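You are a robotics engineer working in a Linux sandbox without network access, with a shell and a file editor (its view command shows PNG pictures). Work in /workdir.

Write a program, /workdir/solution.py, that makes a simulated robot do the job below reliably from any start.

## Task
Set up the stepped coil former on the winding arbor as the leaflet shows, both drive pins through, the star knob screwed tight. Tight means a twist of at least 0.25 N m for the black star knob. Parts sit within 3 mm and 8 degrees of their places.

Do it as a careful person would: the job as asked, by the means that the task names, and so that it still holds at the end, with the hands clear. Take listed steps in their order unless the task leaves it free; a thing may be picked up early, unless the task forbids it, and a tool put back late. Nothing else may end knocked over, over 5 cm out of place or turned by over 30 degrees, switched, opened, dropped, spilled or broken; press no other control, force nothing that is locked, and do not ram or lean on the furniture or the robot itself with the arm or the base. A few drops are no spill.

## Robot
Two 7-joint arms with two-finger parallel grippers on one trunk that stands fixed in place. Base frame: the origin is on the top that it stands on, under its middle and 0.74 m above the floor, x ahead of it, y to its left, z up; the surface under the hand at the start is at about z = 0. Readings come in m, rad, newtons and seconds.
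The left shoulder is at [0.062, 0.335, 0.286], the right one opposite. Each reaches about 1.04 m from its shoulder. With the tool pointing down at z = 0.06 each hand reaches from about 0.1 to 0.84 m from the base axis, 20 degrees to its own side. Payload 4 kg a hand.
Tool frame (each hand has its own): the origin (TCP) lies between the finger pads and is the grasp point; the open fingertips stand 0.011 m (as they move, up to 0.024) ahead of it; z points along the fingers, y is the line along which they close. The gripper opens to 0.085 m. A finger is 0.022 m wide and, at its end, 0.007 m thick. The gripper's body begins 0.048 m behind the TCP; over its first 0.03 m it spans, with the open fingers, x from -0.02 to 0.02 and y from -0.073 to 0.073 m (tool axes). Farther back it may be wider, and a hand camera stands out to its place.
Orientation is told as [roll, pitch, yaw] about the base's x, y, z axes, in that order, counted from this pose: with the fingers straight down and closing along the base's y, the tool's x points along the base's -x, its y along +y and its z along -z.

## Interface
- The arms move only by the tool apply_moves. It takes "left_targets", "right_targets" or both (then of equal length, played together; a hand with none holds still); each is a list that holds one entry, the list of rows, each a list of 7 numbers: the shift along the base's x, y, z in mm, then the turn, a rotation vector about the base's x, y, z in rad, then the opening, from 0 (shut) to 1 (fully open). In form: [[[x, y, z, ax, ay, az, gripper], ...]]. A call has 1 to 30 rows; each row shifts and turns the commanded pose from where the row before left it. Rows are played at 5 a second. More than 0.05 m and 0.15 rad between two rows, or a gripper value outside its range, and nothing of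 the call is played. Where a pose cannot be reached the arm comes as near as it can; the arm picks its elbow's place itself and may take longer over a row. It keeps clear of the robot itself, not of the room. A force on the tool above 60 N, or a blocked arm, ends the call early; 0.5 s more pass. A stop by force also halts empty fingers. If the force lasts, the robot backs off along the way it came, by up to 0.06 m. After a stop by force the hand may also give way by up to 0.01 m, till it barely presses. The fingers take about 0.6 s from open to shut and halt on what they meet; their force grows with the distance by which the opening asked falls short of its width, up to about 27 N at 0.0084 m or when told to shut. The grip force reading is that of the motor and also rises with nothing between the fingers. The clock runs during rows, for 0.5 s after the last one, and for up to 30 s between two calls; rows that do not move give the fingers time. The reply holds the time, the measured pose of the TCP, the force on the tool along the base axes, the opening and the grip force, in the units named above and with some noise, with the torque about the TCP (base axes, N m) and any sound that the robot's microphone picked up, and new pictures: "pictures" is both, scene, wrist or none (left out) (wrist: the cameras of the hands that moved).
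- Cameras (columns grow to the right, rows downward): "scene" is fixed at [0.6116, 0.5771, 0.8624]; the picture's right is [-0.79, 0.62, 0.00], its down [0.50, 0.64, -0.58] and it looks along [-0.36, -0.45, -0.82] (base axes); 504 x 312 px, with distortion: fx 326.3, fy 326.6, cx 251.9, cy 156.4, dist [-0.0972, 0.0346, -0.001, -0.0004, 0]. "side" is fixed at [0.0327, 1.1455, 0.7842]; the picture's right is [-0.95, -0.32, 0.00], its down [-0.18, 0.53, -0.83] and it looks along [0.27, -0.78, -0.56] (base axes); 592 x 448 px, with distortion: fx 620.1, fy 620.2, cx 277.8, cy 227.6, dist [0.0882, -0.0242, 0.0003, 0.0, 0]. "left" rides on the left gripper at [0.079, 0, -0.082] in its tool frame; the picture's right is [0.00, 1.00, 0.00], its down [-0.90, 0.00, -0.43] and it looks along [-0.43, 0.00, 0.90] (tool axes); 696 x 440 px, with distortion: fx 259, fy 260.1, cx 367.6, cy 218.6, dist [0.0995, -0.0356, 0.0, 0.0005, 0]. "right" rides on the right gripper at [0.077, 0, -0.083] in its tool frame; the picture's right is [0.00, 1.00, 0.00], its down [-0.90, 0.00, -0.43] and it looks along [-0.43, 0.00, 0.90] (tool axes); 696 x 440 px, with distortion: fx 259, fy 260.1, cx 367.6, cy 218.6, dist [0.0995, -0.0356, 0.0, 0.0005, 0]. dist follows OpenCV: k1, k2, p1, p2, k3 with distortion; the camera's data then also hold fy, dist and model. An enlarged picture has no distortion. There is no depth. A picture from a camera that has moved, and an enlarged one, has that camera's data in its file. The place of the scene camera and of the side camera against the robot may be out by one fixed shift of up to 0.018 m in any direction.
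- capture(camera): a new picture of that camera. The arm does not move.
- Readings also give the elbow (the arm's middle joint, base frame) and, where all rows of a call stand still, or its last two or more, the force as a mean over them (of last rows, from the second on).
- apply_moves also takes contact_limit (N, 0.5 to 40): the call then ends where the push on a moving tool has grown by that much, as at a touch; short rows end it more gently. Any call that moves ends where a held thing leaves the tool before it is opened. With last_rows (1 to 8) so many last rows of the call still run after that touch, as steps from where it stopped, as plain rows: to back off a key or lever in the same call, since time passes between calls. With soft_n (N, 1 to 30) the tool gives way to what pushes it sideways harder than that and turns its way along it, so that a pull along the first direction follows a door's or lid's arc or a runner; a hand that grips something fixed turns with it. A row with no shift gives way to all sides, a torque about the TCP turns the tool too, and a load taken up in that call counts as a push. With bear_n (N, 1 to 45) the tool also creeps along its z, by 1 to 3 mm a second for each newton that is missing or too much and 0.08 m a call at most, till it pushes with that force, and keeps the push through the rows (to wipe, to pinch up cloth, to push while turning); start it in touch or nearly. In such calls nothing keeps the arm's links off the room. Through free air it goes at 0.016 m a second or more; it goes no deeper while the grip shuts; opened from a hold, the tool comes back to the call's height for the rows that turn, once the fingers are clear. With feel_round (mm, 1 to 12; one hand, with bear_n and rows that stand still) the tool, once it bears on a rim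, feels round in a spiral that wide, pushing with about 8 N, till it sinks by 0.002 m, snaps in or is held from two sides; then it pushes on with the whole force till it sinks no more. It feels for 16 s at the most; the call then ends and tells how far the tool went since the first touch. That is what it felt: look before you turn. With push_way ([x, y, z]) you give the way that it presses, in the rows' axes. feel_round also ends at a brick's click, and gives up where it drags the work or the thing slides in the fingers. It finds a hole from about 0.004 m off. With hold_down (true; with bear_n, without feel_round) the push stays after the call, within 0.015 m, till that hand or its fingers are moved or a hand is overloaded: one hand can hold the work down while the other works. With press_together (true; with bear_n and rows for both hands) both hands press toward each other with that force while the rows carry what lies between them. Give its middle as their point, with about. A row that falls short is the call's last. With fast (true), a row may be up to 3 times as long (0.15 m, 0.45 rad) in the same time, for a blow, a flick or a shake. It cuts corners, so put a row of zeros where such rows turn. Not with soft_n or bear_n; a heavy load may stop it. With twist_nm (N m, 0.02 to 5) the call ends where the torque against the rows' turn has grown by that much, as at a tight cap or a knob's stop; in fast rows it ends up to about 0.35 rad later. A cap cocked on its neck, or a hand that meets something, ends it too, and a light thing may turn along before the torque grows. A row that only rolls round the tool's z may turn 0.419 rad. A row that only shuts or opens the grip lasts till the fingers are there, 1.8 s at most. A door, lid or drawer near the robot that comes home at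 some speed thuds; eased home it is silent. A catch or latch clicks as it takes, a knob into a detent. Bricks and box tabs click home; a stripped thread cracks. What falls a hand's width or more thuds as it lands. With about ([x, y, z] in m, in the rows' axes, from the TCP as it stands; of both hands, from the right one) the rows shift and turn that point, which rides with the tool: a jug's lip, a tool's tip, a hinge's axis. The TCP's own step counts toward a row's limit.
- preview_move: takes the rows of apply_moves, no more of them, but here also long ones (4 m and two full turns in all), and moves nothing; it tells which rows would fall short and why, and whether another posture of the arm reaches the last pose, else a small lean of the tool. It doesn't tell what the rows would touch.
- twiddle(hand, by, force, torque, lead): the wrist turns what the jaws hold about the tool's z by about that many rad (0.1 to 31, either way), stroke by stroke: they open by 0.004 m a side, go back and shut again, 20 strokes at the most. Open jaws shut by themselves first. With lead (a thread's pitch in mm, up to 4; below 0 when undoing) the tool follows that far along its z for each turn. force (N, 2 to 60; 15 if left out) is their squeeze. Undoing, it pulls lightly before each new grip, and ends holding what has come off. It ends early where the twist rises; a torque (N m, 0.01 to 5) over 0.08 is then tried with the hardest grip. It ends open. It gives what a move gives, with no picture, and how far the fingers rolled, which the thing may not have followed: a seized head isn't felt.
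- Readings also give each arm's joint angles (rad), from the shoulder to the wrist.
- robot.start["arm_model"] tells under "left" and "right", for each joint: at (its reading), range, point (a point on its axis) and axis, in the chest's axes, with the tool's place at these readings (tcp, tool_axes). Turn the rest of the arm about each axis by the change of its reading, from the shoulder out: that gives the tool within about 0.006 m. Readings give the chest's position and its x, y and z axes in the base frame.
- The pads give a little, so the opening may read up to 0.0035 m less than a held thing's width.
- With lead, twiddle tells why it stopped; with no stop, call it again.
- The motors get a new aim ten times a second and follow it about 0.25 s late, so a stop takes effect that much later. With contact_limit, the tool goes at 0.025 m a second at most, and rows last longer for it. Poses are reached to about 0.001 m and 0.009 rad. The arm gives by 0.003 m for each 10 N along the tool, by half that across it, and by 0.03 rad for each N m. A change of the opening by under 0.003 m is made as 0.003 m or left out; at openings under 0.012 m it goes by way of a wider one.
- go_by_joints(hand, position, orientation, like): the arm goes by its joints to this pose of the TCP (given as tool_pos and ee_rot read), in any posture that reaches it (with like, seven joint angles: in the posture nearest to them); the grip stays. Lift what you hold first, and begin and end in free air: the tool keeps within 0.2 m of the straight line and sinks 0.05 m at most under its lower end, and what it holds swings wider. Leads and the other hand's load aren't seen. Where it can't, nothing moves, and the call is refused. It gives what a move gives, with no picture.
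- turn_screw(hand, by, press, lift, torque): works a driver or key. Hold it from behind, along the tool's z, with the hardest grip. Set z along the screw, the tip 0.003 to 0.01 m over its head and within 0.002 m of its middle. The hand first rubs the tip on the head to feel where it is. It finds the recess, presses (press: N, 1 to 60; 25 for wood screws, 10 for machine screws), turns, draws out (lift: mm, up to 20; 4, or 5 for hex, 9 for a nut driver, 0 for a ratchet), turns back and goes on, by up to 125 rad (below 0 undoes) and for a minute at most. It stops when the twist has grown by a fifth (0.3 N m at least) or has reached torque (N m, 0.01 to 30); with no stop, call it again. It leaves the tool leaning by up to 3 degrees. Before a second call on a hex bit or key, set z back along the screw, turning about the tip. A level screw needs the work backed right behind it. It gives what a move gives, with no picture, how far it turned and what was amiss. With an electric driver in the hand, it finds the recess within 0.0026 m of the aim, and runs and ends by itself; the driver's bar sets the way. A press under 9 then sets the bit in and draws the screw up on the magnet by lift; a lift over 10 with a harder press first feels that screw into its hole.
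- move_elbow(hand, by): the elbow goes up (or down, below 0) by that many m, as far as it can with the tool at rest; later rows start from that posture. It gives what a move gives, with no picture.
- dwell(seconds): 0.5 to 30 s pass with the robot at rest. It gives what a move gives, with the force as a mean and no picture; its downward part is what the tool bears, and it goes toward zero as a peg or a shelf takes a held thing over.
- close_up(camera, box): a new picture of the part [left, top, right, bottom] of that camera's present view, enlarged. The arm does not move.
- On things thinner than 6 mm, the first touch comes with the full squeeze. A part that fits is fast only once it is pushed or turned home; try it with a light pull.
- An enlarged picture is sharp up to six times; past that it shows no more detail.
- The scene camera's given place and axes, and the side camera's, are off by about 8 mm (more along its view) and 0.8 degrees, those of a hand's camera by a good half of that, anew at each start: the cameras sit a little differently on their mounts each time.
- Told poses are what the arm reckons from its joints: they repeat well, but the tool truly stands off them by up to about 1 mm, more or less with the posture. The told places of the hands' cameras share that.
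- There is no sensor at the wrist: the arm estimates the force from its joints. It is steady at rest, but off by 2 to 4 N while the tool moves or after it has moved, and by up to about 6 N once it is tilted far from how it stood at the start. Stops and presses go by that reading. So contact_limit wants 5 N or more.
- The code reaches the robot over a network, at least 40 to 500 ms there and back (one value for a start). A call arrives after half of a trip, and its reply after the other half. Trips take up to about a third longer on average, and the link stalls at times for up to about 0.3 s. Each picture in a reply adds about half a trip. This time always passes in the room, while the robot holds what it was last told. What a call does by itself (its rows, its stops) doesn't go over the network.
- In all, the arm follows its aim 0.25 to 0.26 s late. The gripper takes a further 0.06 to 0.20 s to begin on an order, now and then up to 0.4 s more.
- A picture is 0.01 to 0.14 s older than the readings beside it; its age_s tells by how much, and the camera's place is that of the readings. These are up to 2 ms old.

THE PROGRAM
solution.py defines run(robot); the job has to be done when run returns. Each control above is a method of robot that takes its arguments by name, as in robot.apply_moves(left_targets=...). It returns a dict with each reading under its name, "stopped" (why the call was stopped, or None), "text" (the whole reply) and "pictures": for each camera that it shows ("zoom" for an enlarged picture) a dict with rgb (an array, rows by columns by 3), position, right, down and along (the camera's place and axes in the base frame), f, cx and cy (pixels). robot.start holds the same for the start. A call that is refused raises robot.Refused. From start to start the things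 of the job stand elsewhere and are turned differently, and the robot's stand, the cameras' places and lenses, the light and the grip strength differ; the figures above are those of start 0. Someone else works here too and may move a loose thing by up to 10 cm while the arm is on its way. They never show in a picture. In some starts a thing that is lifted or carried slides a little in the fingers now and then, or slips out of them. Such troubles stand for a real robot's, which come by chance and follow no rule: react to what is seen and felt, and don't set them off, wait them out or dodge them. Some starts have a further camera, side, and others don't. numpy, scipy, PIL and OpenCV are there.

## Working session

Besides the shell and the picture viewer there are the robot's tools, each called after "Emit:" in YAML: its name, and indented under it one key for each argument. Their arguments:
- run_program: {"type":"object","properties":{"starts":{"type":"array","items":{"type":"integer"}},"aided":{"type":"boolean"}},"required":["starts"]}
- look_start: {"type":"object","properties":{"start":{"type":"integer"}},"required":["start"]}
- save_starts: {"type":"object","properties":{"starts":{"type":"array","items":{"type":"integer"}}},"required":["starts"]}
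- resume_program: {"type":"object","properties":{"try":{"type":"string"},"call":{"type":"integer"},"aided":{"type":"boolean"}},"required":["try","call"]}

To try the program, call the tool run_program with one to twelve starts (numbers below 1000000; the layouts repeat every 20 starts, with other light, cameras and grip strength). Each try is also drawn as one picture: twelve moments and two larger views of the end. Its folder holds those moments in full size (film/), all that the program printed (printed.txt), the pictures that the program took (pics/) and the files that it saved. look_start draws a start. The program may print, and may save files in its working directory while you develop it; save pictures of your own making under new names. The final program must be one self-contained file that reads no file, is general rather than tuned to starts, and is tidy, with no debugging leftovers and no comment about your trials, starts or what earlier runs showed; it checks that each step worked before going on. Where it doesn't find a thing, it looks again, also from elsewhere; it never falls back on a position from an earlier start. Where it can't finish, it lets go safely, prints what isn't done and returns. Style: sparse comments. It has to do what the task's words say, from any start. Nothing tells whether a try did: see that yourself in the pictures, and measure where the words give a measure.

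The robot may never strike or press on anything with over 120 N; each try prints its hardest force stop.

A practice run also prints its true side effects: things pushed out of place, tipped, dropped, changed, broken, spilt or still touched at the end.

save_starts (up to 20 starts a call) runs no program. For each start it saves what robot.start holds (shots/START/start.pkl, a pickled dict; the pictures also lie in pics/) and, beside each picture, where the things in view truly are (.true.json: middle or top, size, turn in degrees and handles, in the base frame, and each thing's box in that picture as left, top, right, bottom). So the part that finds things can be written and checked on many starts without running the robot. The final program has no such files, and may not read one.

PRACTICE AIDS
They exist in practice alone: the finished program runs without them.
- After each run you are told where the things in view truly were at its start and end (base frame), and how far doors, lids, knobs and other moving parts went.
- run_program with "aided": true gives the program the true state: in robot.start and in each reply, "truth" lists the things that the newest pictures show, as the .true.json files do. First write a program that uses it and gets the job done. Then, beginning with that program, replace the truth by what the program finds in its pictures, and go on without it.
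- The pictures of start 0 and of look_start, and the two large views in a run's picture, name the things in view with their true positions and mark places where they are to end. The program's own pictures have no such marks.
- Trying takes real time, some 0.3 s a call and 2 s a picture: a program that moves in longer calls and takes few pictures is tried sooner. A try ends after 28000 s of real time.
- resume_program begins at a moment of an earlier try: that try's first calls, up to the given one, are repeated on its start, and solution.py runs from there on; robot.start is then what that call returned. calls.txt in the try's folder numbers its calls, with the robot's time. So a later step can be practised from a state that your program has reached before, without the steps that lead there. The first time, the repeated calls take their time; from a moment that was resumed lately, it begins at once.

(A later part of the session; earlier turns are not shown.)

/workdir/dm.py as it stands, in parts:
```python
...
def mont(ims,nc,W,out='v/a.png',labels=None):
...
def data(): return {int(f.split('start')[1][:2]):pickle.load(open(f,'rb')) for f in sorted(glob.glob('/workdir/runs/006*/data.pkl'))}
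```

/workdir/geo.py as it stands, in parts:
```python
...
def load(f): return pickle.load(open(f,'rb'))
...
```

```bash
cd /workdir && cat kin.py && cat explib.py && cat dm.py && cat t1.py && cat solution.py && cat tbl.txt
```

```text
import numpy as np
from scipy.spatial.transform import Rotation as Rot
DOWN=np.diag([-1.,1,-1])
SIDE={'right':1,'left':-1}
def Rz(a): return Rot.from_euler('z',a).as_matrix()
def Ry(a): return Rot.from_euler('y',a).as_matrix()
def wrap(a): return (a+np.pi)%(2*np.pi)-np.pi
class Kin:
    def __init__(s,start,h):
        m=start['arm_model'][h]; s.h=h; s.s=SIDE[h]
        c=np.array(start['chest position'])
        s.at=np.array(m['at']); s.pt=np.array(m['point'])+c; s.ax=np.array(m['axis']); s.ax/=np.linalg.norm(s.ax,axis=1,keepdims=True)
        s.tcp=np.array(m['tcp'])+c; s.Rt=np.array(m['tool_axes']).T; s.rng=np.array(m['range'])
    def fk(s,q):
        R=np.eye(3); t=np.zeros(3); P=[];A=[]
        Rs=Rot.from_rotvec(s.ax*(q-s.at)[:,None]).as_matrix()
        for i in range(7):
            P.append(R@s.pt[i]+t); A.append(R@s.ax[i])
            t=t+R@(s.pt[i]-Rs[i]@s.pt[i]); R=R@Rs[i]
        return R@s.tcp+t,R@s.Rt,np.array(P),np.array(A)
    def seed(s,p,R):
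        S=np.array([.06,-.33*s.s,.2857]); W=p-.31*R[:,2]-S; d=np.linalg.norm(W); a,b=.421,.3146
        q4=np.pi-np.arccos(np.clip((a*a+b*b-d*d)/(2*a*b),-1,1))
        q2=np.pi/2-np.arcsin(W[2]/d)-np.arccos(np.clip((a*a+d*d-b*b)/(2*a*d),-1,1))
        az=np.arctan2(W[1],W[0]); M=(Rz(az)@Ry(q2+q4)).T@R
        q5,q6,q7=Rot.from_matrix(M).as_euler('ZYZ')
        return np.array([s.s*az,q2,0,q4,-s.s*q5,q6,s.s*wrap(np.pi-q7)])
    def ik(s,p,R,q=None,free3=False):
        q=s.seed(p,R) if q is None else q.copy(); idx=list(range(7)) if free3 else [0,1,3,4,5,6]
        for _ in range(30):
            t,Q,P,A=s.fk(q); e=np.r_[p-t,Rot.from_matrix(R@Q.T).as_rotvec()*.3]
            if np.linalg.norm(e)<2e-4: return q
            J=np.vstack([np.cross(A,t-P).T,A.T*.3])[:,idx]
            q[idx]+=J.T@np.linalg.solve(J@J.T+1e-5*np.eye(6),e)
        return None
import numpy as np, cv2, pickle, time
from scipy.spatial.transform import Rotation as Rot
R0=np.diag([-1.,1,-1])
class B:
    def __init__(s,robot):
        s.r=robot; s.last=robot.start
        s.p={h:np.array(s.last[h+'_tool_pos']) for h in('left','right')}
        s.R={h:Rot.from_euler('xyz',s.last[h+'_ee_rot']) for h in('left','right')}
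        s.g={h:min(1,s.last[h+'_grip_width']/.085) for h in('left','right')}
        s.log=[]
    def go(s,h,p,rpy=(0,0,0),g=None,step=.04,quiet=True,**kw):
        p=np.array(p,float); R=Rot.from_euler('xyz',rpy)
        d=p-s.p[h]; rv=(R*s.R[h].inv()).as_rotvec()
        n=int(max(1,np.ceil(np.linalg.norm(d)/step),np.ceil(np.linalg.norm(rv)/.14)))
        if g is not None: s.g[h]=g
        rows=[[*map(float,d/n*1000),*map(float,rv/n),s.g[h]] for _ in range(n)]+[[0]*6+[s.g[h]]]*2
        for i in range(0,len(rows),30):
            s.last=s.r.apply_moves(**{h+'_targets':[rows[i:i+30]]},pictures='none',**kw)
            if s.last['stopped']: break
        s.p[h]=p; s.R[h]=R
        if s.last['stopped'] or 'out of reach' in s.last['text']:
            s.p[h]=np.array(s.last[h+'_tool_pos']); s.R[h]=Rot.from_euler('xyz',s.last[h+'_ee_rot'])
            quiet=False
        if not quiet: print('\n'.join(l for l in s.last['text'].split('\n') if not l.startswith(('chest','left' if h=='right' else 'right'))))
        return s.last
    def cam(s,h):
        T=s.R[h].as_matrix()@R0
        C=T@np.array([[0,-.902,-.432],[1,0,0],[0,-.432,.902]])
        return s.p[h]+T@np.array([.078,0,-.0825]),C
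    def zoom(s,h,P,r,name):
        c,C=s.cam(h); q=C.T@(np.array(P)-c)
        u,v=367.6+259*q[0]/q[2],218.6+260*q[1]/q[2]; k=259*r/q[2]
        box=[int(max(0,u-k)),int(max(0,v-k)),int(min(696,u+k)),int(min(440,v+k))]
        rr=s.r.close_up(camera=h,box=box)
        pic=rr['pictures']['zoom']; pic['hand']=h; pic['read']={k:v for k,v in s.last.items() if k not in('pictures','text')}
        save(name,pic)
    def full(s,h,name):
        pic=s.r.capture(camera=h)['pictures'][h]; pic['hand']=h; pic['read']={k:v for k,v in s.last.items() if k not in('pictures','text')}
        save(name,pic)
    def view(s,h,P,yaw,ht,back=0.03,pitch=0):
        P=np.array(P); d=np.array([np.cos(yaw),np.sin(yaw),0])
        s.go(h,P+d*back+[0,0,ht],(0,pitch,yaw))
def save(n,pic):
    cv2.imwrite(n+'.png',pic['rgb'][:,:,::-1]); pickle.dump(pic,open(n+'.pkl','wb'))
import sys,pickle,cv2,numpy as np,glob
def mont(ims,nc,W,out='v/a.png',labels=None):
    H=W*440//696; I=[]
    for k,im in enumerate(ims):
        s=min(W/im.shape[1],H/im.shape[0]); im=cv2.resize(im,None,fx=s,fy=s,interpolation=cv2.INTER_AREA)
        c=np.zeros((H,W,3),np.uint8); c[:min(H,im.shape[0]),:min(W,im.shape[1])]=im[:H,:W]
        if labels: cv2.putText(c,str(labels[k]),(3,14),0,.45,(0,255,255),1)
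        I.append(c)
    while len(I)%nc: I.append(I[0]*0)
    cv2.imwrite(out,np.vstack([np.hstack(I[i:i+nc]) for i in range(0,len(I),nc)]))
def data(): return {int(f.split('start')[1][:2]):pickle.load(open(f,'rb')) for f in sorted(glob.glob('/workdir/runs/006*/data.pkl'))}
from lib import *
from dm import *
import time
np.set_printoptions(precision=2,suppress=True,linewidth=170)
MOUNT=frame((.078,0,-.083),np.array([[0,-.9026,-.4305],[1,0,0],[0,-.4305,.9026]]))
def mk(p,fix=np.eye(4),op=.085): return View(p,fix,camera_pose(p)@inv(MOUNT),op)
def overlay(v,E,solids=(),s=1):
    im=cv2.resize(v.rgb.astype(np.uint8)[:,:,::-1],None,fx=s,fy=s)
    if len(E):
      E=E[v.shows(E[:,:3],solids)]
      for u in v.project(E[:,:3]): cv2.circle(im,tuple(np.round(((u+.5)*s-.5)*16).astype(int).tolist()),10,(0,255,0),-1,cv2.LINE_AA,4)
    return im
if __name__=='__main__':
  D=data(); FIX={}
  for s,d in D.items():
    A=[t for t in d['truth'] if 'arbor' in t['name']][0]['centre']
    for h in('right','left'):
        t0=time.time(); vs=[mk(d[f'a{h}{k}']) for k in range(3)]; ps=[]; sc=[]
        for v in vs:
            best=max((r for z in (-.006,0,.006) for r in v.search(ARBOR,flat(A[0]+.004,A[1]-.004,FLANGE+z),(.025,.025),.001,yaws=[PI/2],floor=0)),key=lambda r:r[0])
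            p,q=v.fit(ARBOR.edges,best[1],(.005,.005,.005,.005,.005,.05),ARBOR.solids,reach=.0025); ps.append(p); sc+=[best[0],q]
        fix,P,q=solve_mount(vs,ps); FIX[s,h]=fix
        print(s,h,np.array(sc),'fix',fix[:3,3]*1e3,rotvec(fix)*1e3,'err',(P[:2,3]-A[:2])*1e3,np.degrees(yaw_of(P)).round(2),round(q,2),round(time.time()-t0,1))
  pickle.dump(FIX,open('fix.pkl','wb'))
import numpy as np, cv2, pickle, time
from scipy.spatial.transform import Rotation as Rot
R0=np.diag([-1.,1,-1])
class B:
    def __init__(s,robot):
        s.r=robot; s.last=robot.start
        s.p={h:np.array(s.last[h+'_tool_pos']) for h in('left','right')}
        s.R={h:Rot.from_euler('xyz',s.last[h+'_ee_rot']) for h in('left','right')}
        s.g={h:min(1,s.last[h+'_grip_width']/.085) for h in('left','right')}
        s.log=[]
    def go(s,h,p,rpy=(0,0,0),g=None,step=.04,quiet=True,**kw):
        p=np.array(p,float); R=Rot.from_euler('xyz',rpy)
        d=p-s.p[h]; rv=(R*s.R[h].inv()).as_rotvec()
        n=int(max(1,np.ceil(np.linalg.norm(d)/step),np.ceil(np.linalg.norm(rv)/.14)))
        if g is not None: s.g[h]=g
        rows=[[*map(float,d/n*1000),*map(float,rv/n),s.g[h]] for _ in range(n)]+[[0]*6+[s.g[h]]]*2
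        for i in range(0,len(rows),30):
            s.last=s.r.apply_moves(**{h+'_targets':[rows[i:i+30]]},pictures='none',**kw)
            if s.last['stopped']: break
        s.p[h]=p; s.R[h]=R
        if s.last['stopped'] or 'out of reach' in s.last['text']:
            s.p[h]=np.array(s.last[h+'_tool_pos']); s.R[h]=Rot.from_euler('xyz',s.last[h+'_ee_rot'])
            quiet=False
        if not quiet: print('\n'.join(l for l in s.last['text'].split('\n') if not l.startswith(('chest','left' if h=='right' else 'right'))))
        return s.last
    def cam(s,h):
        T=s.R[h].as_matrix()@R0
        C=T@np.array([[0,-.902,-.432],[1,0,0],[0,-.432,.902]])
        return s.p[h]+T@np.array([.078,0,-.0825]),C
    def zoom(s,h,P,r,name):
        c,C=s.cam(h); q=C.T@(np.array(P)-c)
        u,v=367.6+259*q[0]/q[2],218.6+260*q[1]/q[2]; k=259*r/q[2]
        box=[int(max(0,u-k)),int(max(0,v-k)),int(min(696,u+k)),int(min(440,v+k))]
        rr=s.r.close_up(camera=h,box=box)
        pic=rr['pictures']['zoom']; pic['hand']=h; pic['read']={k:v for k,v in s.last.items() if k not in('pictures','text')}
        save(name,pic)
    def full(s,h,name):
        pic=s.r.capture(camera=h)['pictures'][h]; pic['hand']=h; pic['read']={k:v for k,v in s.last.items() if k not in('pictures','text')}
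        save(name,pic)
    def view(s,h,P,yaw,ht,back=0.03,pitch=0):
        P=np.array(P); d=np.array([np.cos(yaw),np.sin(yaw),0])
        s.go(h,P+d*back+[0,0,ht],(0,pitch,yaw))
def save(n,pic):
    cv2.imwrite(n+'.png',pic['rgb'][:,:,::-1]); pickle.dump(pic,open(n+'.pkl','wb'))
import numpy as np
from scipy.spatial.transform import Rotation as Rot
DOWN=np.diag([-1.,1,-1])
SIDE={'right':1,'left':-1}
def Rz(a): return Rot.from_euler('z',a).as_matrix()
def Ry(a): return Rot.from_euler('y',a).as_matrix()
def wrap(a): return (a+np.pi)%(2*np.pi)-np.pi
class Kin:
    def __init__(s,start,h):
        m=start['arm_model'][h]; s.h=h; s.s=SIDE[h]
        c=np.array(start['chest position'])
        s.at=np.array(m['at']); s.pt=np.array(m['point'])+c; s.ax=np.array(m['axis']); s.ax/=np.linalg.norm(s.ax,axis=1,keepdims=True)
        s.tcp=np.array(m['tcp'])+c; s.Rt=np.array(m['tool_axes']).T; s.rng=np.array(m['range'])
    def fk(s,q):
        R=np.eye(3); t=np.zeros(3); P=[];A=[]
        Rs=Rot.from_rotvec(s.ax*(q-s.at)[:,None]).as_matrix()
        for i in range(7):
            P.append(R@s.pt[i]+t); A.append(R@s.ax[i])
            t=t+R@(s.pt[i]-Rs[i]@s.pt[i]); R=R@Rs[i]
        return R@s.tcp+t,R@s.Rt,np.array(P),np.array(A)
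    def seed(s,p,R):
        S=np.array([.06,-.33*s.s,.2857]); W=p-.31*R[:,2]-S; d=np.linalg.norm(W); a,b=.421,.3146
        q4=np.pi-np.arccos(np.clip((a*a+b*b-d*d)/(2*a*b),-1,1))
        q2=np.pi/2-np.arcsin(W[2]/d)-np.arccos(np.clip((a*a+d*d-b*b)/(2*a*d),-1,1))
        az=np.arctan2(W[1],W[0]); M=(Rz(az)@Ry(q2+q4)).T@R
        q5,q6,q7=Rot.from_matrix(M).as_euler('ZYZ')
        return np.array([s.s*az,q2,0,q4,-s.s*q5,q6,s.s*wrap(np.pi-q7)])
    def ik(s,p,R,q=None,free3=False):
        q=s.seed(p,R) if q is None else q.copy(); idx=list(range(7)) if free3 else [0,1,3,4,5,6]
        for _ in range(30):
            t,Q,P,A=s.fk(q); e=np.r_[p-t,Rot.from_matrix(R@Q.T).as_rotvec()*.3]
            if np.linalg.norm(e)<2e-4: return q
            J=np.vstack([np.cross(A,t-P).T,A.T*.3])[:,idx]
            q[idx]+=J.T@np.linalg.solve(J@J.T+1e-5*np.eye(6),e)
        return None
def pose(yaw,pitch=0): return Rz(yaw)@Ry(pitch)@DOWN
def run(robot):
    K={h:Kin(robot.start,h) for h in SIDE}; b=B(robot); out={}; truth={}
    def note(r):
        for t in r.get('truth',[]): truth[(t['name'],tuple(t['centre']))]=t
    note(robot.start)
    def J(h,p,yaw):
        R=pose(yaw); q=K[h].seed(np.array(p),R)
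        try: r=robot.go_by_joints(hand=h,position=list(p),orientation=[0,0,yaw],like=q.tolist())
        except robot.Refused as e: print('refused',h,p,e); return False
        b.last=r; b.p[h]=np.array(p); b.R[h]=Rot.from_euler('z',yaw)
        if r['stopped']: print(r['stopped'])
        return True
    def full(h,n):
        r=robot.capture(camera=h); note(r); out[n]=r['pictures'][h]; out[n]['hand']=h; out[n]['truth']=r['truth']
    def zoom(h,P,rad,n):
        c,C=b.cam(h); q=C.T@(np.array(P)-c)
        u,v=367.6+259*q[0]/q[2],218.6+260*q[1]/q[2]; k=259*rad/q[2]
        r=robot.close_up(camera=h,box=[int(max(0,u-k)),int(max(0,v-k)),int(min(696,u+k)),int(min(440,v+k))])
        out[n]=r['pictures']['zoom']; out[n]['hand']=h; out[n]['truth']=r['truth']
    def T(n): return [np.array(t['centre']) for t in truth.values() if n in t['name']]
    b.go('left',(.33,max(.3,b.p['left'][1]),.33)); J('left',(.33,.27,.33),1.57); full('left','s0')
    J('right',(.33,-.3,.33),-1.57); full('right','s1')
    J('left',(.33,.45,.33),1.57)
    J('right',(.33,0,.33),-1.57); full('right','s2')
    A=T('arbor')[0]*[1,1,0]
    for h,sg in (('right',-1),('left',1)):
        for k,yaw in enumerate((.3,1.57,2.9)):
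            yaw*=sg
            J(h,A+[0,0,.16],yaw); zoom(h,A+[0,0,.02],.075,f'a{h}{k}')
        if h=='right':
            P=np.mean(T('pin'),0)*[1,1,0]; J(h,P+[0,0,.17],-3.14); zoom(h,P+[0,0,.07],.06,'pins')
            for n in ('knob','collar','medium former'):
                P=T(n)[0]; d=P[:2]-[.06,-.33]
                if np.linalg.norm(d)>.22 and P[0]>.15 and P[0]<A[0]+.12:
                    J(h,P*[1,1,0]+[0,0,.15],np.arctan2(d[1],d[0])-1.57); zoom(h,P,.065,n[:6])
            J(h,(.33,-.35,.3),-1.57)
        else:
            P=T('small cheek')[0]; J(h,P*[1,1,0]+[0,0,.16],1.57); zoom(h,P,.075,'plate')
    out['truth']=list(truth.values())
    pickle.dump(out,open('data.pkl','wb'))
== start 0 ['scene', 'right', 'left', 'side'] [0.401, 0.482, 0.3313] [0.3753, 0.0251, 0.2671] [0.0, -0.001, 0.0] [0.0, -0.002, 0.002] [-0.0001, 0.0, 0.2857]
    black star knob [0.074, -0.204, 0.012] [0.044, 0.044, 0.024] 130.0 0 
    brass collar [0.18, 0.192, 0.008] [0.024, 0.024, 0.016] 162.0 0 
    coil former leaflet [0.608, 0.044, 0.133] [0.42, 0.193, 0.265] -95.0 0 
    large cheek plate [0.272, 0.289, 0.019] [0.116, 0.056, 0.005] -98.0 0 
    large cheek plate [0.382, 0.419, 0.019] [0.116, 0.056, 0.005] -98.0 0 
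    large former block [0.396, -0.366, 0.007] [0.1, 0.042, 0.014] 13.0 0 
    medium cheek plate [0.293, 0.432, 0.019] [0.1, 0.05, 0.005] -98.0 0 
    medium former block [0.459, 0.095, 0.007] [0.084, 0.036, 0.014] 86.0 0 
    red-headed drive pin [0.4, -0.107, 0.046] [0.014, 0.014, 0.084] -90.0 0 
    red-headed drive pin [0.401, -0.063, 0.046] [0.014, 0.014, 0.084] -90.0 1 
    ribbed plywood board [0.327, 0.354, 0.008] [0.28, 0.17, 0.016] -98.0 0 
    small black-ended wire reel [0.66, 0.62, 0.04] [0.072, 0.072, 0.08] -90.0 0 
    small blue-ended wire reel [0.645, 0.52, 0.031] [0.072, 0.072, 0.062] -90.0 0 
    small cheek plate [0.361, 0.276, 0.019] [0.084, 0.044, 0.005] -98.0 0 
    small former block [0.098, -0.048, 0.007] [0.068, 0.03, 0.014] 48.0 0 
    winding arbor [0.32, 0.09, 0.058] [0.124, 0.124, 0.115] -90.0 0 
== start 1 ['scene', 'right', 'left', 'side'] [0.3723, 0.3957, 0.3158] [0.376, 0.0082, 0.3213] [0.0, -0.002, -0.002] [0.0, 0.0, 0.0] [-0.0001, 0.0, 0.2857]
    black star knob [0.355, -0.229, 0.012] [0.044, 0.044, 0.024] 113.0 0 
    brass collar [0.275, -0.221, 0.008] [0.024, 0.024, 0.016] -103.0 0 
    coil former leaflet [0.544, 0.153, 0.133] [0.42, 0.193, 0.265] -103.0 0 
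    large cheek plate [0.225, 0.259, 0.019] [0.116, 0.056, 0.005] -92.0 0 
    large cheek plate [0.32, 0.4, 0.019] [0.116, 0.056, 0.005] -92.0 0 
    large former block [0.173, -0.02, 0.007] [0.1, 0.042, 0.014] 128.0 0 
    medium cheek plate [0.23, 0.403, 0.019] [0.1, 0.05, 0.005] -92.0 0 
    medium former block [0.131, 0.097, 0.007] [0.084, 0.036, 0.014] 94.0 0 
    red-headed drive pin [0.4, -0.157, 0.046] [0.014, 0.014, 0.084] -90.0 0 
    red-headed drive pin [0.4, -0.113, 0.046] [0.014, 0.014, 0.084] -90.0 1 
< truncated lines 263-386 >
... 0 
== start 9 ['scene', 'right', 'left', 'side'] [0.4405, 0.3183, 0.3175] [0.4428, -0.1243, 0.2593] [0.0, -0.001, 0.0] [0.002, 0.0, -0.003] [-0.0001, 0.0, 0.2857]
    black star knob [0.358, -0.376, 0.012] [0.044, 0.044, 0.024] 152.0 0 
    brass collar [0.413, -0.004, 0.008] [0.024, 0.024, 0.016] -166.0 0 
    coil former leaflet [0.605, 0.002, 0.133] [0.42, 0.193, 0.265] -84.0 0 
    large cheek plate [0.257, 0.145, 0.019] [0.116, 0.056, 0.005] -84.0 0 
    large cheek plate [0.33, 0.298, 0.019] [0.116, 0.056, 0.005] -84.0 0 
    large former block [0.318, -0.267, 0.007] [0.1, 0.042, 0.014] 44.0 0 
    medium cheek plate [0.241, 0.288, 0.019] [0.1, 0.05, 0.005] -84.0 0 
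    medium former block [0.378, -0.448, 0.007] [0.084, 0.036, 0.014] 170.0 0 
    red-headed drive pin [0.4, -0.207, 0.046] [0.014, 0.014, 0.084] -90.0 0 
    red-headed drive pin [0.4, -0.163, 0.046] [0.014, 0.014, 0.084] -90.0 1 
    ribbed plywood board [0.294, 0.221, 0.008] [0.28, 0.17, 0.016] -84.0 0 
    small black-ended wire reel [0.66, 0.52, 0.04] [0.072, 0.072, 0.08] -90.0 0 
    small blue-ended wire reel [0.645, 0.42, 0.031] [0.072, 0.072, 0.062] -90.0 0 
    small cheek plate [0.347, 0.155, 0.019] [0.084, 0.044, 0.005] -84.0 0 
    small former block [0.093, -0.161, 0.007] [0.068, 0.03, 0.014] -18.0 0 
    winding arbor [0.32, -0.01, 0.058] [0.124, 0.124, 0.115] -90.0 0 
== start 10 ['scene', 'right', 'left', 'side'] [0.5034, 0.3294, 0.2549] [0.443, -0.124, 0.334] [0.0, 0.0, 0.002] [0.0, -0.002, 0.0] [0.0002, -0.0001, 0.2858]
    black star knob [0.479, -0.137, 0.012] [0.044, 0.044, 0.024] -46.0 0 
    brass collar [0.305, -0.402, 0.008] [0.024, 0.024, 0.016] -145.0 0 
    coil former leaflet [0.651, 0.005, 0.133] [0.42, 0.193, 0.265] -84.0 0 
    large cheek plate [0.317, 0.159, 0.019] [0.116, 0.056, 0.005] -109.0 0 
    large cheek plate [0.449, 0.266, 0.019] [0.116, 0.056, 0.005] -109.0 0 
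    large former block [0.185, -0.316, 0.007] [0.1, 0.042, 0.014] -116.0 0 
    medium cheek plate [0.364, 0.295, 0.019] [0.1, 0.05, 0.005] -109.0 0 
    medium former block [0.224, -0.092, 0.007] [0.084, 0.036, 0.014] 125.0 0 
    red-headed drive pin [0.45, -0.257, 0.046] [0.014, 0.014, 0.084] -90.0 0 
    red-headed drive pin [0.451, -0.213, 0.046] [0.014, 0.014, 0.084] -90.0 1 
    ribbed plywood board [0.383, 0.213, 0.008] [0.28, 0.17, 0.016] -109.0 0 
    small black-ended wire reel [0.71, 0.47, 0.04] [0.072, 0.072, 0.08] -90.0 0 
    small blue-ended wire reel [0.695, 0.37, 0.031] [0.072, 0.072, 0.062] -90.0 0 
    small cheek plate [0.402, 0.13, 0.019] [0.084, 0.044, 0.005] -109.0 0 
    small former block [0.52, -0.386, 0.007] [0.068, 0.03, 0.014] -144.0 0 
    winding arbor [0.37, -0.06, 0.058] [0.124, 0.124, 0.115] -90.0 0 
== start 11 ['scene', 'right', 'left', 'side'] [0.4854, 0.3969, 0.3236] [0.3768, 0.0018, 0.2604] [0.0, 0.0, 0.0] [0.0, -0.002, 0.002] [0.0001, 0.0001, 0.2859]
    black star knob [0.207, -0.319, 0.012] [0.044, 0.044, 0.024] -137.0 0 
    brass collar [0.195, -0.085, 0.008] [0.024, 0.024, 0.016] 54.0 0 
    coil former leaflet [0.649, -0.038, 0.133] [0.42, 0.193, 0.265] -83.0 0 
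    large cheek plate [0.355, 0.233, 0.019] [0.116, 0.056, 0.005] -64.0 0 
    large cheek plate [0.373, 0.402, 0.019] [0.116, 0.056, 0.005] -64.0 0 
    large former block [0.386, -0.357, 0.007] [0.1, 0.042, 0.014] -97.0 0 
    medium cheek plate [0.292, 0.362, 0.019] [0.1, 0.05, 0.005] -64.0 0 
    medium former block [0.296, -0.108, 0.007] [0.084, 0.036, 0.014] 121.0 0 
    red-headed drive pin [0.45, -0.157, 0.046] [0.014, 0.014, 0.084] -90.0 0 
    red-headed drive pin [0.45, -0.113, 0.046] [0.014, 0.014, 0.084] -90.0 1 
    ribbed plywood board [0.364, 0.317, 0.008] [0.28, 0.17, 0.016] -64.0 0 
    small black-ended wire reel [0.71, 0.57, 0.04] [0.072, 0.072, 0.08] -90.0 0 
    small blue-ended wire reel [0.695, 0.47, 0.031] [0.072, 0.072, 0.062] -90.0 0 
    small cheek plate [0.436, 0.272, 0.019] [0.084, 0.044, 0.005] -64.0 0 
    small former block [0.482, -0.021, 0.007] [0.068, 0.03, 0.014] -73.0 0 
    winding arbor [0.37, 0.04, 0.058] [0.124, 0.124, 0.115] -90.0 0 
== start 12 ['scene', 'right', 'left', 'side'] [0.514, 0.3306, 0.2895] [0.4536, -0.0717, 0.2603] [0.0, 0.0, -0.002] [0.0, 0.002, 0.0] [0.0001, -0.0001, 0.2859]
    black star knob [0.247, -0.036, 0.012] [0.044, 0.044, 0.024] -29.0 0 
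    brass collar [0.373, -0.284, 0.008] [0.024, 0.024, 0.016] -56.0 0 
    coil former leaflet [0.617, -0.168, 0.133] [0.42, 0.193, 0.265] -87.0 0 
    large cheek plate [0.351, 0.098, 0.019] [0.116, 0.056, 0.005] -71.0 0 
    large cheek plate [0.389, 0.263, 0.019] [0.116, 0.056, 0.005] -71.0 0 
    large former block [0.102, -0.221, 0.007] [0.1, 0.042, 0.014] -44.0 0 
    medium cheek plate [0.304, 0.234, 0.019] [0.1, 0.05, 0.005] -71.0 0 
    medium former block [0.252, -0.368, 0.007] [0.084, 0.036, 0.014] -37.0 0 
    red-headed drive pin [0.45, -0.257, 0.046] [0.014, 0.014, 0.084] -90.0 0 
    red-headed drive pin [0.45, -0.213, 0.046] [0.014, 0.014, 0.084] -90.0 1 
    ribbed plywood board [0.37, 0.18, 0.008] [0.28, 0.17, 0.016] -71.0 0 
    small black-ended wire reel [0.71, 0.47, 0.04] [0.072, 0.072, 0.08] -90.0 0 
    small blue-ended wire reel [0.695, 0.37, 0.031] [0.072, 0.072, 0.062] -90.0 0 
    small cheek plate [0.436, 0.127, 0.019] [0.084, 0.044, 0.005] -71.0 0 
    small former block [0.256, -0.255, 0.007] [0.068, 0.03, 0.014] -140.0 0 
    winding arbor [0.37, -0.06, 0.058] [0.124, 0.124, 0.115] -90.0 0 
== start 13 ['scene', 'right', 'left', 'side'] [0.4589, 0.5031, 0.343] [0.3761, -0.0129, 0.3039] [0.0, 0.0, 0.0] [0.0, 0.0, 0.0] [0.0001, -0.0, 0.2857]
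    black star knob [0.524, 0.084, 0.012] [0.044, 0.044, 0.024] 106.0 0 
    brass collar [0.239, -0.222, 0.008] [0.024, 0.024, 0.016] 14.0 0 
    coil former leaflet [0.669, -0.004, 0.133] [0.42, 0.193, 0.265] -90.0 0 
    large cheek plate [0.213, 0.24, 0.019] [0.116, 0.056, 0.005] -100.0 0 
    large cheek plate [0.327, 0.366, 0.019] [0.116, 0.056, 0.005] -100.0 0 
    large former block [0.137, -0.204, 0.007] [0.1, 0.042, 0.014] -106.0 0 
    medium cheek plate [0.239, 0.382, 0.019] [0.1, 0.05, 0.005] -100.0 0 
    medium former block [0.18, -0.073, 0.007] [0.084, 0.036, 0.014] 62.0 0 
    red-headed drive pin [0.45, -0.157, 0.046] [0.014, 0.014, 0.084] -90.0 0 
    red-headed drive pin [0.45, -0.113, 0.046] [0.014, 0.014, 0.084] -90.0 1 
    ribbed plywood board [0.27, 0.303, 0.008] [0.28, 0.17, 0.016] -100.0 0 
    small black-ended wire reel [0.71, 0.57, 0.04] [0.072, 0.072, 0.08] -90.0 0 
    small blue-ended wire reel [0.695, 0.47, 0.031] [0.072, 0.072, 0.062] -90.0 0 
    small cheek plate [0.302, 0.224, 0.019] [0.084, 0.044, 0.005] -100.0 0 
    small former block [0.368, -0.232, 0.007] [0.068, 0.03, 0.014] -159.0 0 
    winding arbor [0.37, 0.04, 0.058] [0.124, 0.124, 0.115] -90.0 0 
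== start 14 ['scene', 'right', 'left', 'side'] [0.4148, 0.1981, 0.2899] [0.4294, -0.1643, 0.2622] [0.0, 0.0, 0.0] [-0.002, -0.002, 0.0] [-0.0002, -0.0001, 0.2859]
    black star knob [0.253, -0.073, 0.012] [0.044, 0.044, 0.024] -168.0 0 
    brass collar [0.509, -0.387, 0.008] [0.024, 0.024, 0.016] 171.0 0 
    coil former leaflet [0.641, -0.119, 0.133] [0.42, 0.193, 0.265] -98.0 0 
    large cheek plate [0.24, 0.072, 0.019] [0.116, 0.056, 0.005] -83.0 0 
    large cheek plate [0.312, 0.226, 0.019] [0.116, 0.056, 0.005] -83.0 0 
    large former block [0.396, -0.562, 0.007] [0.1, 0.042, 0.014] 14.0 0 
    medium cheek plate [0.223, 0.215, 0.019] [0.1, 0.05, 0.005] -83.0 0 
    medium former block [0.306, -0.348, 0.007] [0.084, 0.036, 0.014] -175.0 0 
    red-headed drive pin [0.45, -0.307, 0.046] [0.014, 0.014, 0.084] -90.0 0 
    red-headed drive pin [0.45, -0.263, 0.046] [0.014, 0.014, 0.084] -90.0 1 
    ribbed plywood board [0.276, 0.149, 0.008] [0.28, 0.17, 0.016] -83.0 0 
    small black-ended wire reel [0.71, 0.42, 0.04] [0.072, 0.072, 0.08] -90.0 0 
    small blue-ended wire reel [0.695, 0.32, 0.031] [0.072, 0.072, 0.062] -90.0 0 
    small cheek plate [0.329, 0.083, 0.019] [0.084, 0.044, 0.005] -83.0 0 
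    small former block [0.282, -0.454, 0.007] [0.068, 0.03, 0.014] 165.0 0 
    winding arbor [0.37, -0.11, 0.058] [0.124, 0.124, 0.115] -90.0 0 
== start 15 ['scene', 'right', 'left', 'side'] [0.4566, 0.294, 0.2803] [0.3666, -0.0832, 0.3256] [-0.002, 0.002, -0.002] [0.0, 0.002, 0.0] [0.0, -0.0, 0.286]
    black star knob [0.278, -0.176, 0.012] [0.044, 0.044, 0.024] 54.0 0 
    brass collar [0.22, -0.053, 0.008] [0.024, 0.024, 0.016] 53.0 0 
    coil former leaflet [0.642, 0.004, 0.133] [0.42, 0.193, 0.265] -83.0 0 
    large cheek plate [0.301, 0.1, 0.019] [0.116, 0.056, 0.005] -68.0 0 
    large cheek plate [0.329, 0.268, 0.019] [0.116, 0.056, 0.005] -68.0 0 
    large former block [0.546, -0.356, 0.007] [0.1, 0.042, 0.014] -83.0 0 
    medium cheek plate [0.246, 0.234, 0.019] [0.1, 0.05, 0.005] -68.0 0 
    medium former block [0.373, -0.314, 0.007] [0.084, 0.036, 0.014] -106.0 0 
    red-headed drive pin [0.45, -0.257, 0.046] [0.014, 0.014, 0.084] -90.0 0 
    red-headed drive pin [0.45, -0.213, 0.046] [0.014, 0.014, 0.084] -90.0 1 
    ribbed plywood board [0.315, 0.184, 0.008] [0.28, 0.17, 0.016] -68.0 0 
    small black-ended wire reel [0.71, 0.47, 0.04] [0.072, 0.072, 0.08] -90.0 0 
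    small blue-ended wire reel [0.695, 0.37, 0.031] [0.072, 0.072, 0.062] -90.0 0 
    small cheek plate [0.384, 0.135, 0.019] [0.084, 0.044, 0.005] -68.0 0 
    small former block [0.292, -0.443, 0.007] [0.068, 0.03, 0.014] -91.0 0 
    winding arbor [0.37, -0.06, 0.058] [0.124, 0.124, 0.115] -90.0 0 
== start 16 ['scene', 'right', 'left', 'side'] [0.4466, 0.109, 0.2561] [0.495, -0.2248, 0.2753] [0.0, 0.0, 0.002] [0.0, -0.002, -0.002] [-0.0, -0.0001, 0.2857]
    black star knob [0.538, -0.412, 0.012] [0.044, 0.044, 0.024] -32.0 0 
    brass collar [0.211, -0.135, 0.008] [0.024, 0.024, 0.016] 127.0 0 
    coil former leaflet [0.64, -0.063, 0.133] [0.42, 0.193, 0.265] -92.0 0 
    large cheek plate [0.235, 0.08, 0.019] [0.116, 0.056, 0.005] -106.0 0 
    large cheek plate [0.362, 0.193, 0.019] [0.116, 0.056, 0.005] -106.0 0 
    large former block [0.364, -0.241, 0.007] [0.1, 0.042, 0.014] -74.0 0 
    medium cheek plate [0.276, 0.218, 0.019] [0.1, 0.05, 0.005] -106.0 0 
    medium former block [0.363, -0.517, 0.007] [0.084, 0.036, 0.014] 58.0 0 
    red-headed drive pin [0.45, -0.307, 0.046] [0.014, 0.014, 0.084] -90.0 0 
    red-headed drive pin [0.45, -0.263, 0.046] [0.014, 0.014, 0.084] -90.0 1 
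    ribbed plywood board [0.299, 0.136, 0.008] [0.28, 0.17, 0.016] -106.0 0 
    small blue-ended wire reel [0.695, 0.32, 0.031] [0.072, 0.072, 0.062] -90.0 0 
    small cheek plate [0.322, 0.054, 0.019] [0.084, 0.044, 0.005] -106.0 0 
    small former block [0.201, -0.279, 0.007] [0.068, 0.03, 0.014] 121.0 0 
    small grey-ended wire reel [0.71, -0.53, 0.031] [0.072, 0.072, 0.062] -90.0 0 
    winding arbor [0.37, -0.11, 0.058] [0.124, 0.124, 0.115] -90.0 0 
== start 17 ['scene', 'right', 'left', 'side'] [0.3627, 0.2826, 0.3289] [0.4553, -0.0622, 0.2571] [-0.004, 0.0, 0.002] [0.0, -0.002, -0.002] [-0.0003, 0.0, 0.2858]
    black star knob [0.458, -0.398, 0.012] [0.044, 0.044, 0.024] -29.0 0 
    brass collar [0.123, -0.235, 0.008] [0.024, 0.024, 0.016] -149.0 0 
    coil former leaflet [0.651, -0.028, 0.133] [0.42, 0.193, 0.265] -85.0 0 
    large cheek plate [0.341, 0.257, 0.019] [0.116, 0.056, 0.005] -88.0 0 
    large cheek plate [0.427, 0.404, 0.019] [0.116, 0.056, 0.005] -88.0 0 
    large former block [0.161, -0.113, 0.007] [0.1, 0.042, 0.014] -88.0 0 
    medium cheek plate [0.337, 0.401, 0.019] [0.1, 0.05, 0.005] -88.0 0 
    medium former block [0.275, -0.339, 0.007] [0.084, 0.036, 0.014] -159.0 0 
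    red-headed drive pin [0.45, -0.157, 0.046] [0.014, 0.014, 0.084] -90.0 0 
    red-headed drive pin [0.45, -0.113, 0.046] [0.014, 0.014, 0.084] -90.0 1 
    ribbed plywood board [0.384, 0.33, 0.008] [0.28, 0.17, 0.016] -88.0 0 
    small cheek plate [0.431, 0.26, 0.019] [0.084, 0.044, 0.005] -88.0 0 
    small former block [0.326, -0.07, 0.007] [0.068, 0.03, 0.014] -6.0 0 
    winding arbor [0.37, 0.04, 0.058] [0.124, 0.124, 0.115] -90.0 0 
== start 18 ['scene', 'right', 'left', 'side'] [0.4079, 0.2123, 0.2891] [0.4353, -0.1484, 0.3077] [0.0, 0.0, 0.0] [0.002, -0.002, 0.0] [0.0001, 0.0, 0.286]
    black star knob [0.087, -0.167, 0.012] [0.044, 0.044, 0.024] -12.0 0 
    brass collar [0.422, -0.532, 0.008] [0.024, 0.024, 0.016] -163.0 0 
    coil former leaflet [0.595, -0.117, 0.133] [0.42, 0.193, 0.265] -93.0 0 
    large cheek plate [0.311, 0.105, 0.019] [0.116, 0.056, 0.005] -70.0 0 
    large cheek plate [0.346, 0.271, 0.019] [0.116, 0.056, 0.005] -70.0 0 
    large former block [0.503, -0.443, 0.007] [0.1, 0.042, 0.014] 153.0 0 
    medium cheek plate [0.262, 0.241, 0.019] [0.1, 0.05, 0.005] -70.0 0 
    medium former block [0.295, -0.265, 0.007] [0.084, 0.036, 0.014] 93.0 0 
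    red-headed drive pin [0.4, -0.307, 0.046] [0.014, 0.014, 0.084] -90.0 0 
    red-headed drive pin [0.4, -0.263, 0.046] [0.014, 0.014, 0.084] -90.0 1 
    ribbed plywood board [0.329, 0.188, 0.008] [0.28, 0.17, 0.016] -70.0 0 
    small black-ended wire reel [0.66, 0.42, 0.04] [0.072, 0.072, 0.08] -90.0 0 
    small blue-ended wire reel [0.645, 0.32, 0.031] [0.072, 0.072, 0.062] -90.0 0 
    small cheek plate [0.395, 0.136, 0.019] [0.084, 0.044, 0.005] -70.0 0 
    small former block [0.435, -0.103, 0.007] [0.068, 0.03, 0.014] 59.0 0 
    winding arbor [0.32, -0.11, 0.058] [0.124, 0.124, 0.115] -90.0 0 
== start 19 ['scene', 'right', 'left', 'side'] [0.3931, 0.2384, 0.3062] [0.3624, -0.1014, 0.3455] [0.001, -0.002, 0.0] [0.0, 0.0, 0.0] [0.0001, 0.0001, 0.2858]
    black star knob [0.319, -0.35, 0.012] [0.044, 0.044, 0.024] -138.0 0 
    brass collar [0.249, -0.211, 0.008] [0.024, 0.024, 0.016] 127.0 0 
    coil former leaflet [0.606, -0.082, 0.133] [0.42, 0.193, 0.265] -88.0 0 
    large cheek plate [0.245, 0.139, 0.019] [0.116, 0.056, 0.005] -93.0 0 
    large cheek plate [0.341, 0.279, 0.019] [0.116, 0.056, 0.005] -93.0 0 
    large former block [0.508, -0.438, 0.007] [0.1, 0.042, 0.014] -152.0 0 
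    medium cheek plate [0.251, 0.283, 0.019] [0.1, 0.05, 0.005] -93.0 0 
    medium former block [0.086, -0.115, 0.007] [0.084, 0.036, 0.014] -63.0 0 
    red-headed drive pin [0.4, -0.257, 0.046] [0.014, 0.014, 0.084] -90.0 0 
    red-headed drive pin [0.401, -0.213, 0.046] [0.014, 0.014, 0.084] -90.0 1 
    ribbed plywood board [0.293, 0.209, 0.008] [0.28, 0.17, 0.016] -93.0 0 
    small black-ended wire reel [0.66, 0.47, 0.04] [0.072, 0.072, 0.08] -90.0 0 
    small blue-ended wire reel [0.645, 0.37, 0.031] [0.072, 0.072, 0.062] -90.0 0 
    small cheek plate [0.335, 0.135, 0.019] [0.084, 0.044, 0.005] -93.0 0 
    small former block [0.156, -0.401, 0.007] [0.068, 0.03, 0.014] -88.0 0 
    winding arbor [0.32, -0.06, 0.058] [0.124, 0.124, 0.115] -90.0 0 
```

View /workdir/start0/pics/000_scene.png

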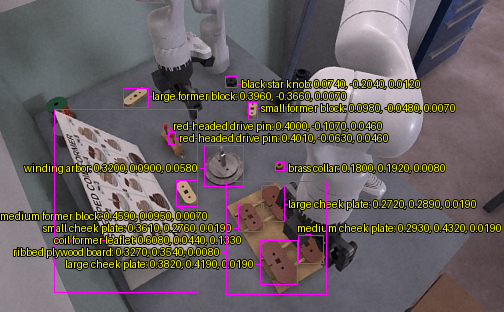

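```bash
cd /workdir && python -c "
from dm import *
D=data()
ims=[];l=[]
for s in (21,23,25):
  for k in ('s0','s1','s2'):
    ims.append(D[s][k]['rgb'][:,:,::-1]); l.append(f'{s} {k}')
mont(ims,3,560,labels=l)
"; ls runs; nproc; free -g
```

```text
002_start0
003_start0
004_start0
005_start0
006_start21
006_start22
006_start23
006_start24
006_start25
006_start26
006_start27
006_start28
006_start29
006_start30
006_start31
006_start32
2
               total        used        free      shared  buff/cache   available
Mem:               3           0           3           0           0           3
Swap:              0           0           0
```

View /workdir/v/a.png

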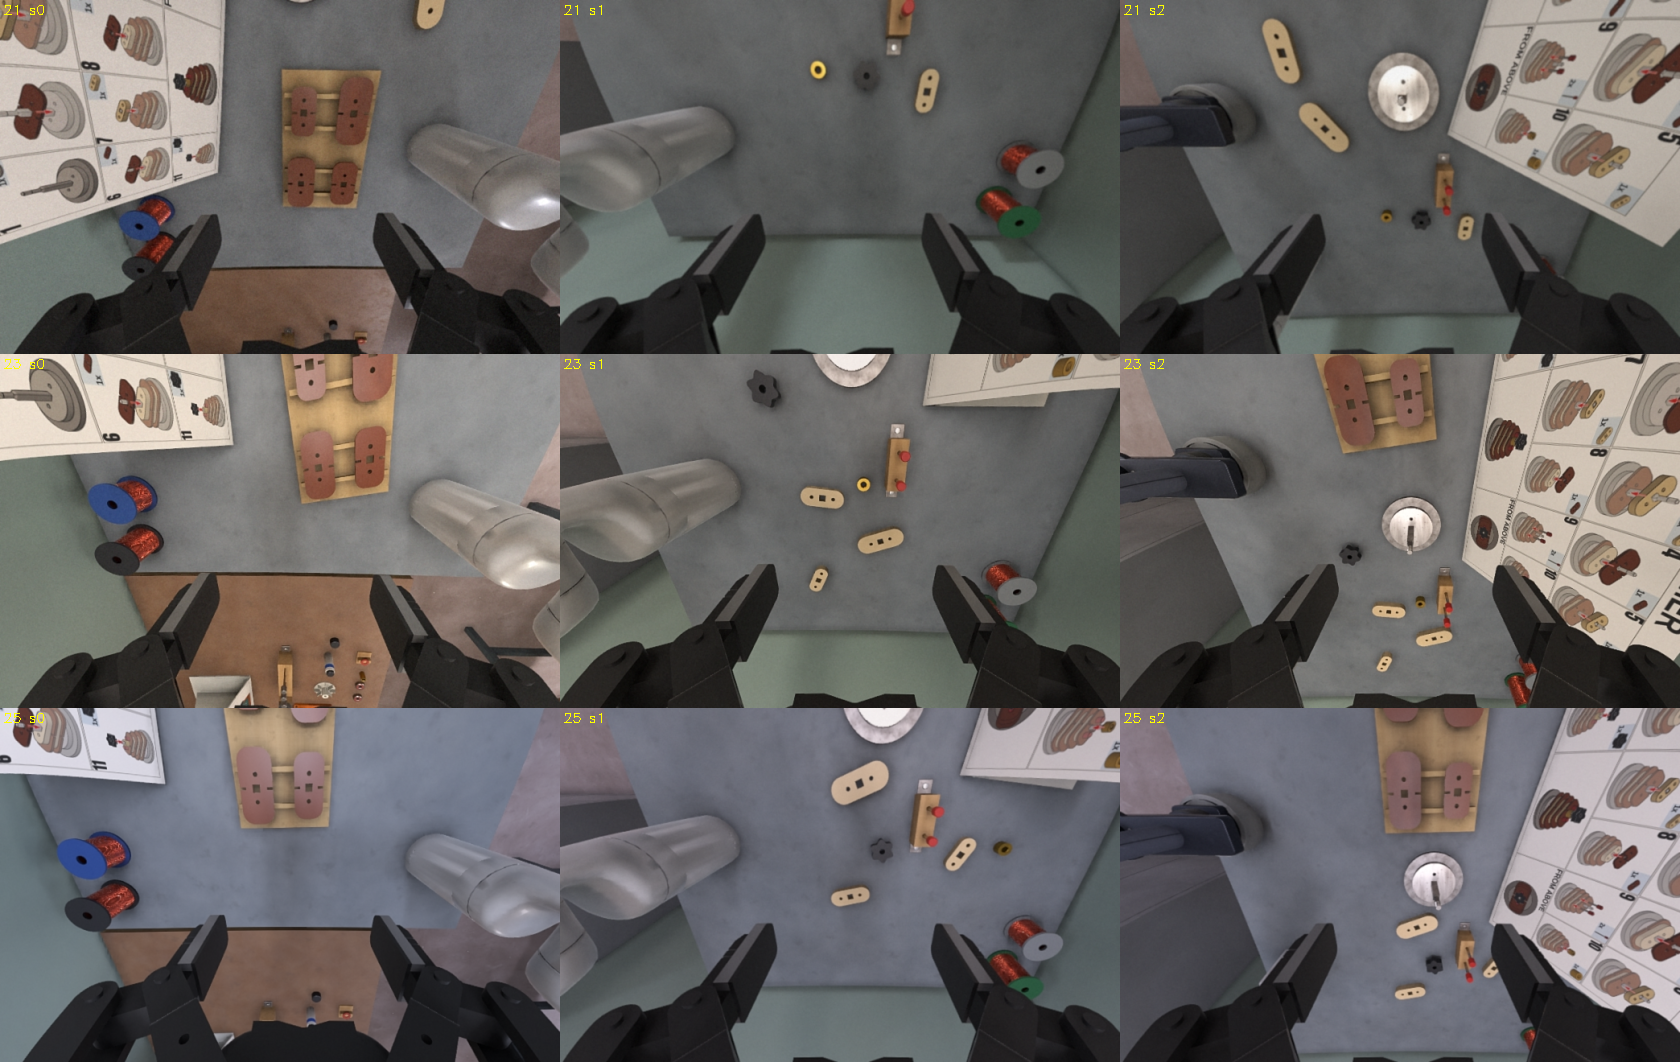

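```bash
cd /workdir && python - <<'E'
import pickle
s=pickle.load(open('shots/1/start.pkl','rb'))
print([k for k in s]); print({k:v for k,v in s['pictures']['right'].items() if k!='rgb'})
print(s['arm_model']['right'])
E
grep -A17 "== start 1 " tbl.txt | tail -7; cat runs/006_start21/calls.txt | head -8
```

```text
['stopped', 'text', 't', 'left_tool_pos', 'left_ee_rot', 'left_force', 'left_wrist_torque', 'left_grip_width', 'left_grip_force', 'left_joint angles', 'left_elbow', 'right_tool_pos', 'right_ee_rot', 'right_force', 'right_wrist_torque', 'right_grip_width', 'right_grip_force', 'right_joint angles', 'right_elbow', 'chest position', 'chest axes', 'pictures', 'arm_model']
{'position': array([0.2993, 0.0083, 0.4048]), 'right': array([-7.0e-04,  1.0e+00,  1.5e-03]), 'down': array([ 0.9024, -0.    ,  0.4309]), 'along': array([ 0.4309,  0.0016, -0.9024]), 'f': 259.0, 'cx': 367.6, 'cy': 218.6, 'fy': 260.1, 'dist': array([ 0.0995, -0.0356,  0.    ,  0.0005,  0.    ]), 'model': 'radial', 'age_s': 0.041}
{'at': [0.82781, 0.36896, 0.0171, 1.35368, -0.00611, 1.41808, 2.33106], 'range': [[-3.05433, 3.05433], [-2.19911, 2.19911], [-3.05433, 3.05433], [0.03491, 2.53073], [-3.05433, 3.05433], [-2.04204, 2.04204], [-3.05433, 3.05433]], 'point': [[0.06, -0.33, -0.1283], [0.064, -0.3336, 0.0], [0.12, -0.2821, 0.1963], [0.1667, -0.2218, 0.3924], [0.304, -0.0681, 0.3609], [0.376, 0.008, 0.3449], [0.376, 0.0082, 0.1774]], 'axis': [[0.0, 0.0, 1.0], [-0.7364, 0.6765, 0.0], [-0.244, -0.2656, -0.9327], [-0.7256, 0.6881, -0.0061], [-0.6809, -0.7166, 0.1511], [-0.7249, 0.6888, 0.0], [-0.0007, -0.0007, 1.0]], 'slides': [False, False, False, False, False, False, False], 'tcp': [0.3761, 0.0083, 0.0354], 'tool_axes': [[-1.0, -0.0003, -0.0007], [-0.0003, 1.0, 0.0007], [0.0007, 0.0007, -1.0]]}
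    ribbed plywood board [0.272, 0.329, 0.008] [0.28, 0.17, 0.016] -92.0 0 
    small black-ended wire reel [0.66, 0.57, 0.04] [0.072, 0.072, 0.08] -90.0 0 
    small blue-ended wire reel [0.645, 0.47, 0.031] [0.072, 0.072, 0.062] -90.0 0 
    small cheek plate [0.315, 0.256, 0.019] [0.084, 0.044, 0.005] -92.0 0 
    small former block [0.461, -0.254, 0.007] [0.068, 0.03, 0.014] -94.0 0 
    winding arbor [0.32, 0.04, 0.058] [0.124, 0.124, 0.115] -90.0 0 
== start 2 ['scene', 'right', 'left', 'side'] [0.396, 0.2332, 0.3013] [0.4474, -0.1062, 0.2489] [0.0, 0.0, 0.0] [0.0, 0.002, -0.003] [0.0002, -0.0, 0.2857]
1 1.9 s apply_moves
2 14.7 s go_by_joints
3 15.1 s capture
4 19.0 s go_by_joints
5 19.4 s capture
6 22.4 s go_by_joints
7 25.7 s go_by_joints
8 26.0 s capture
```

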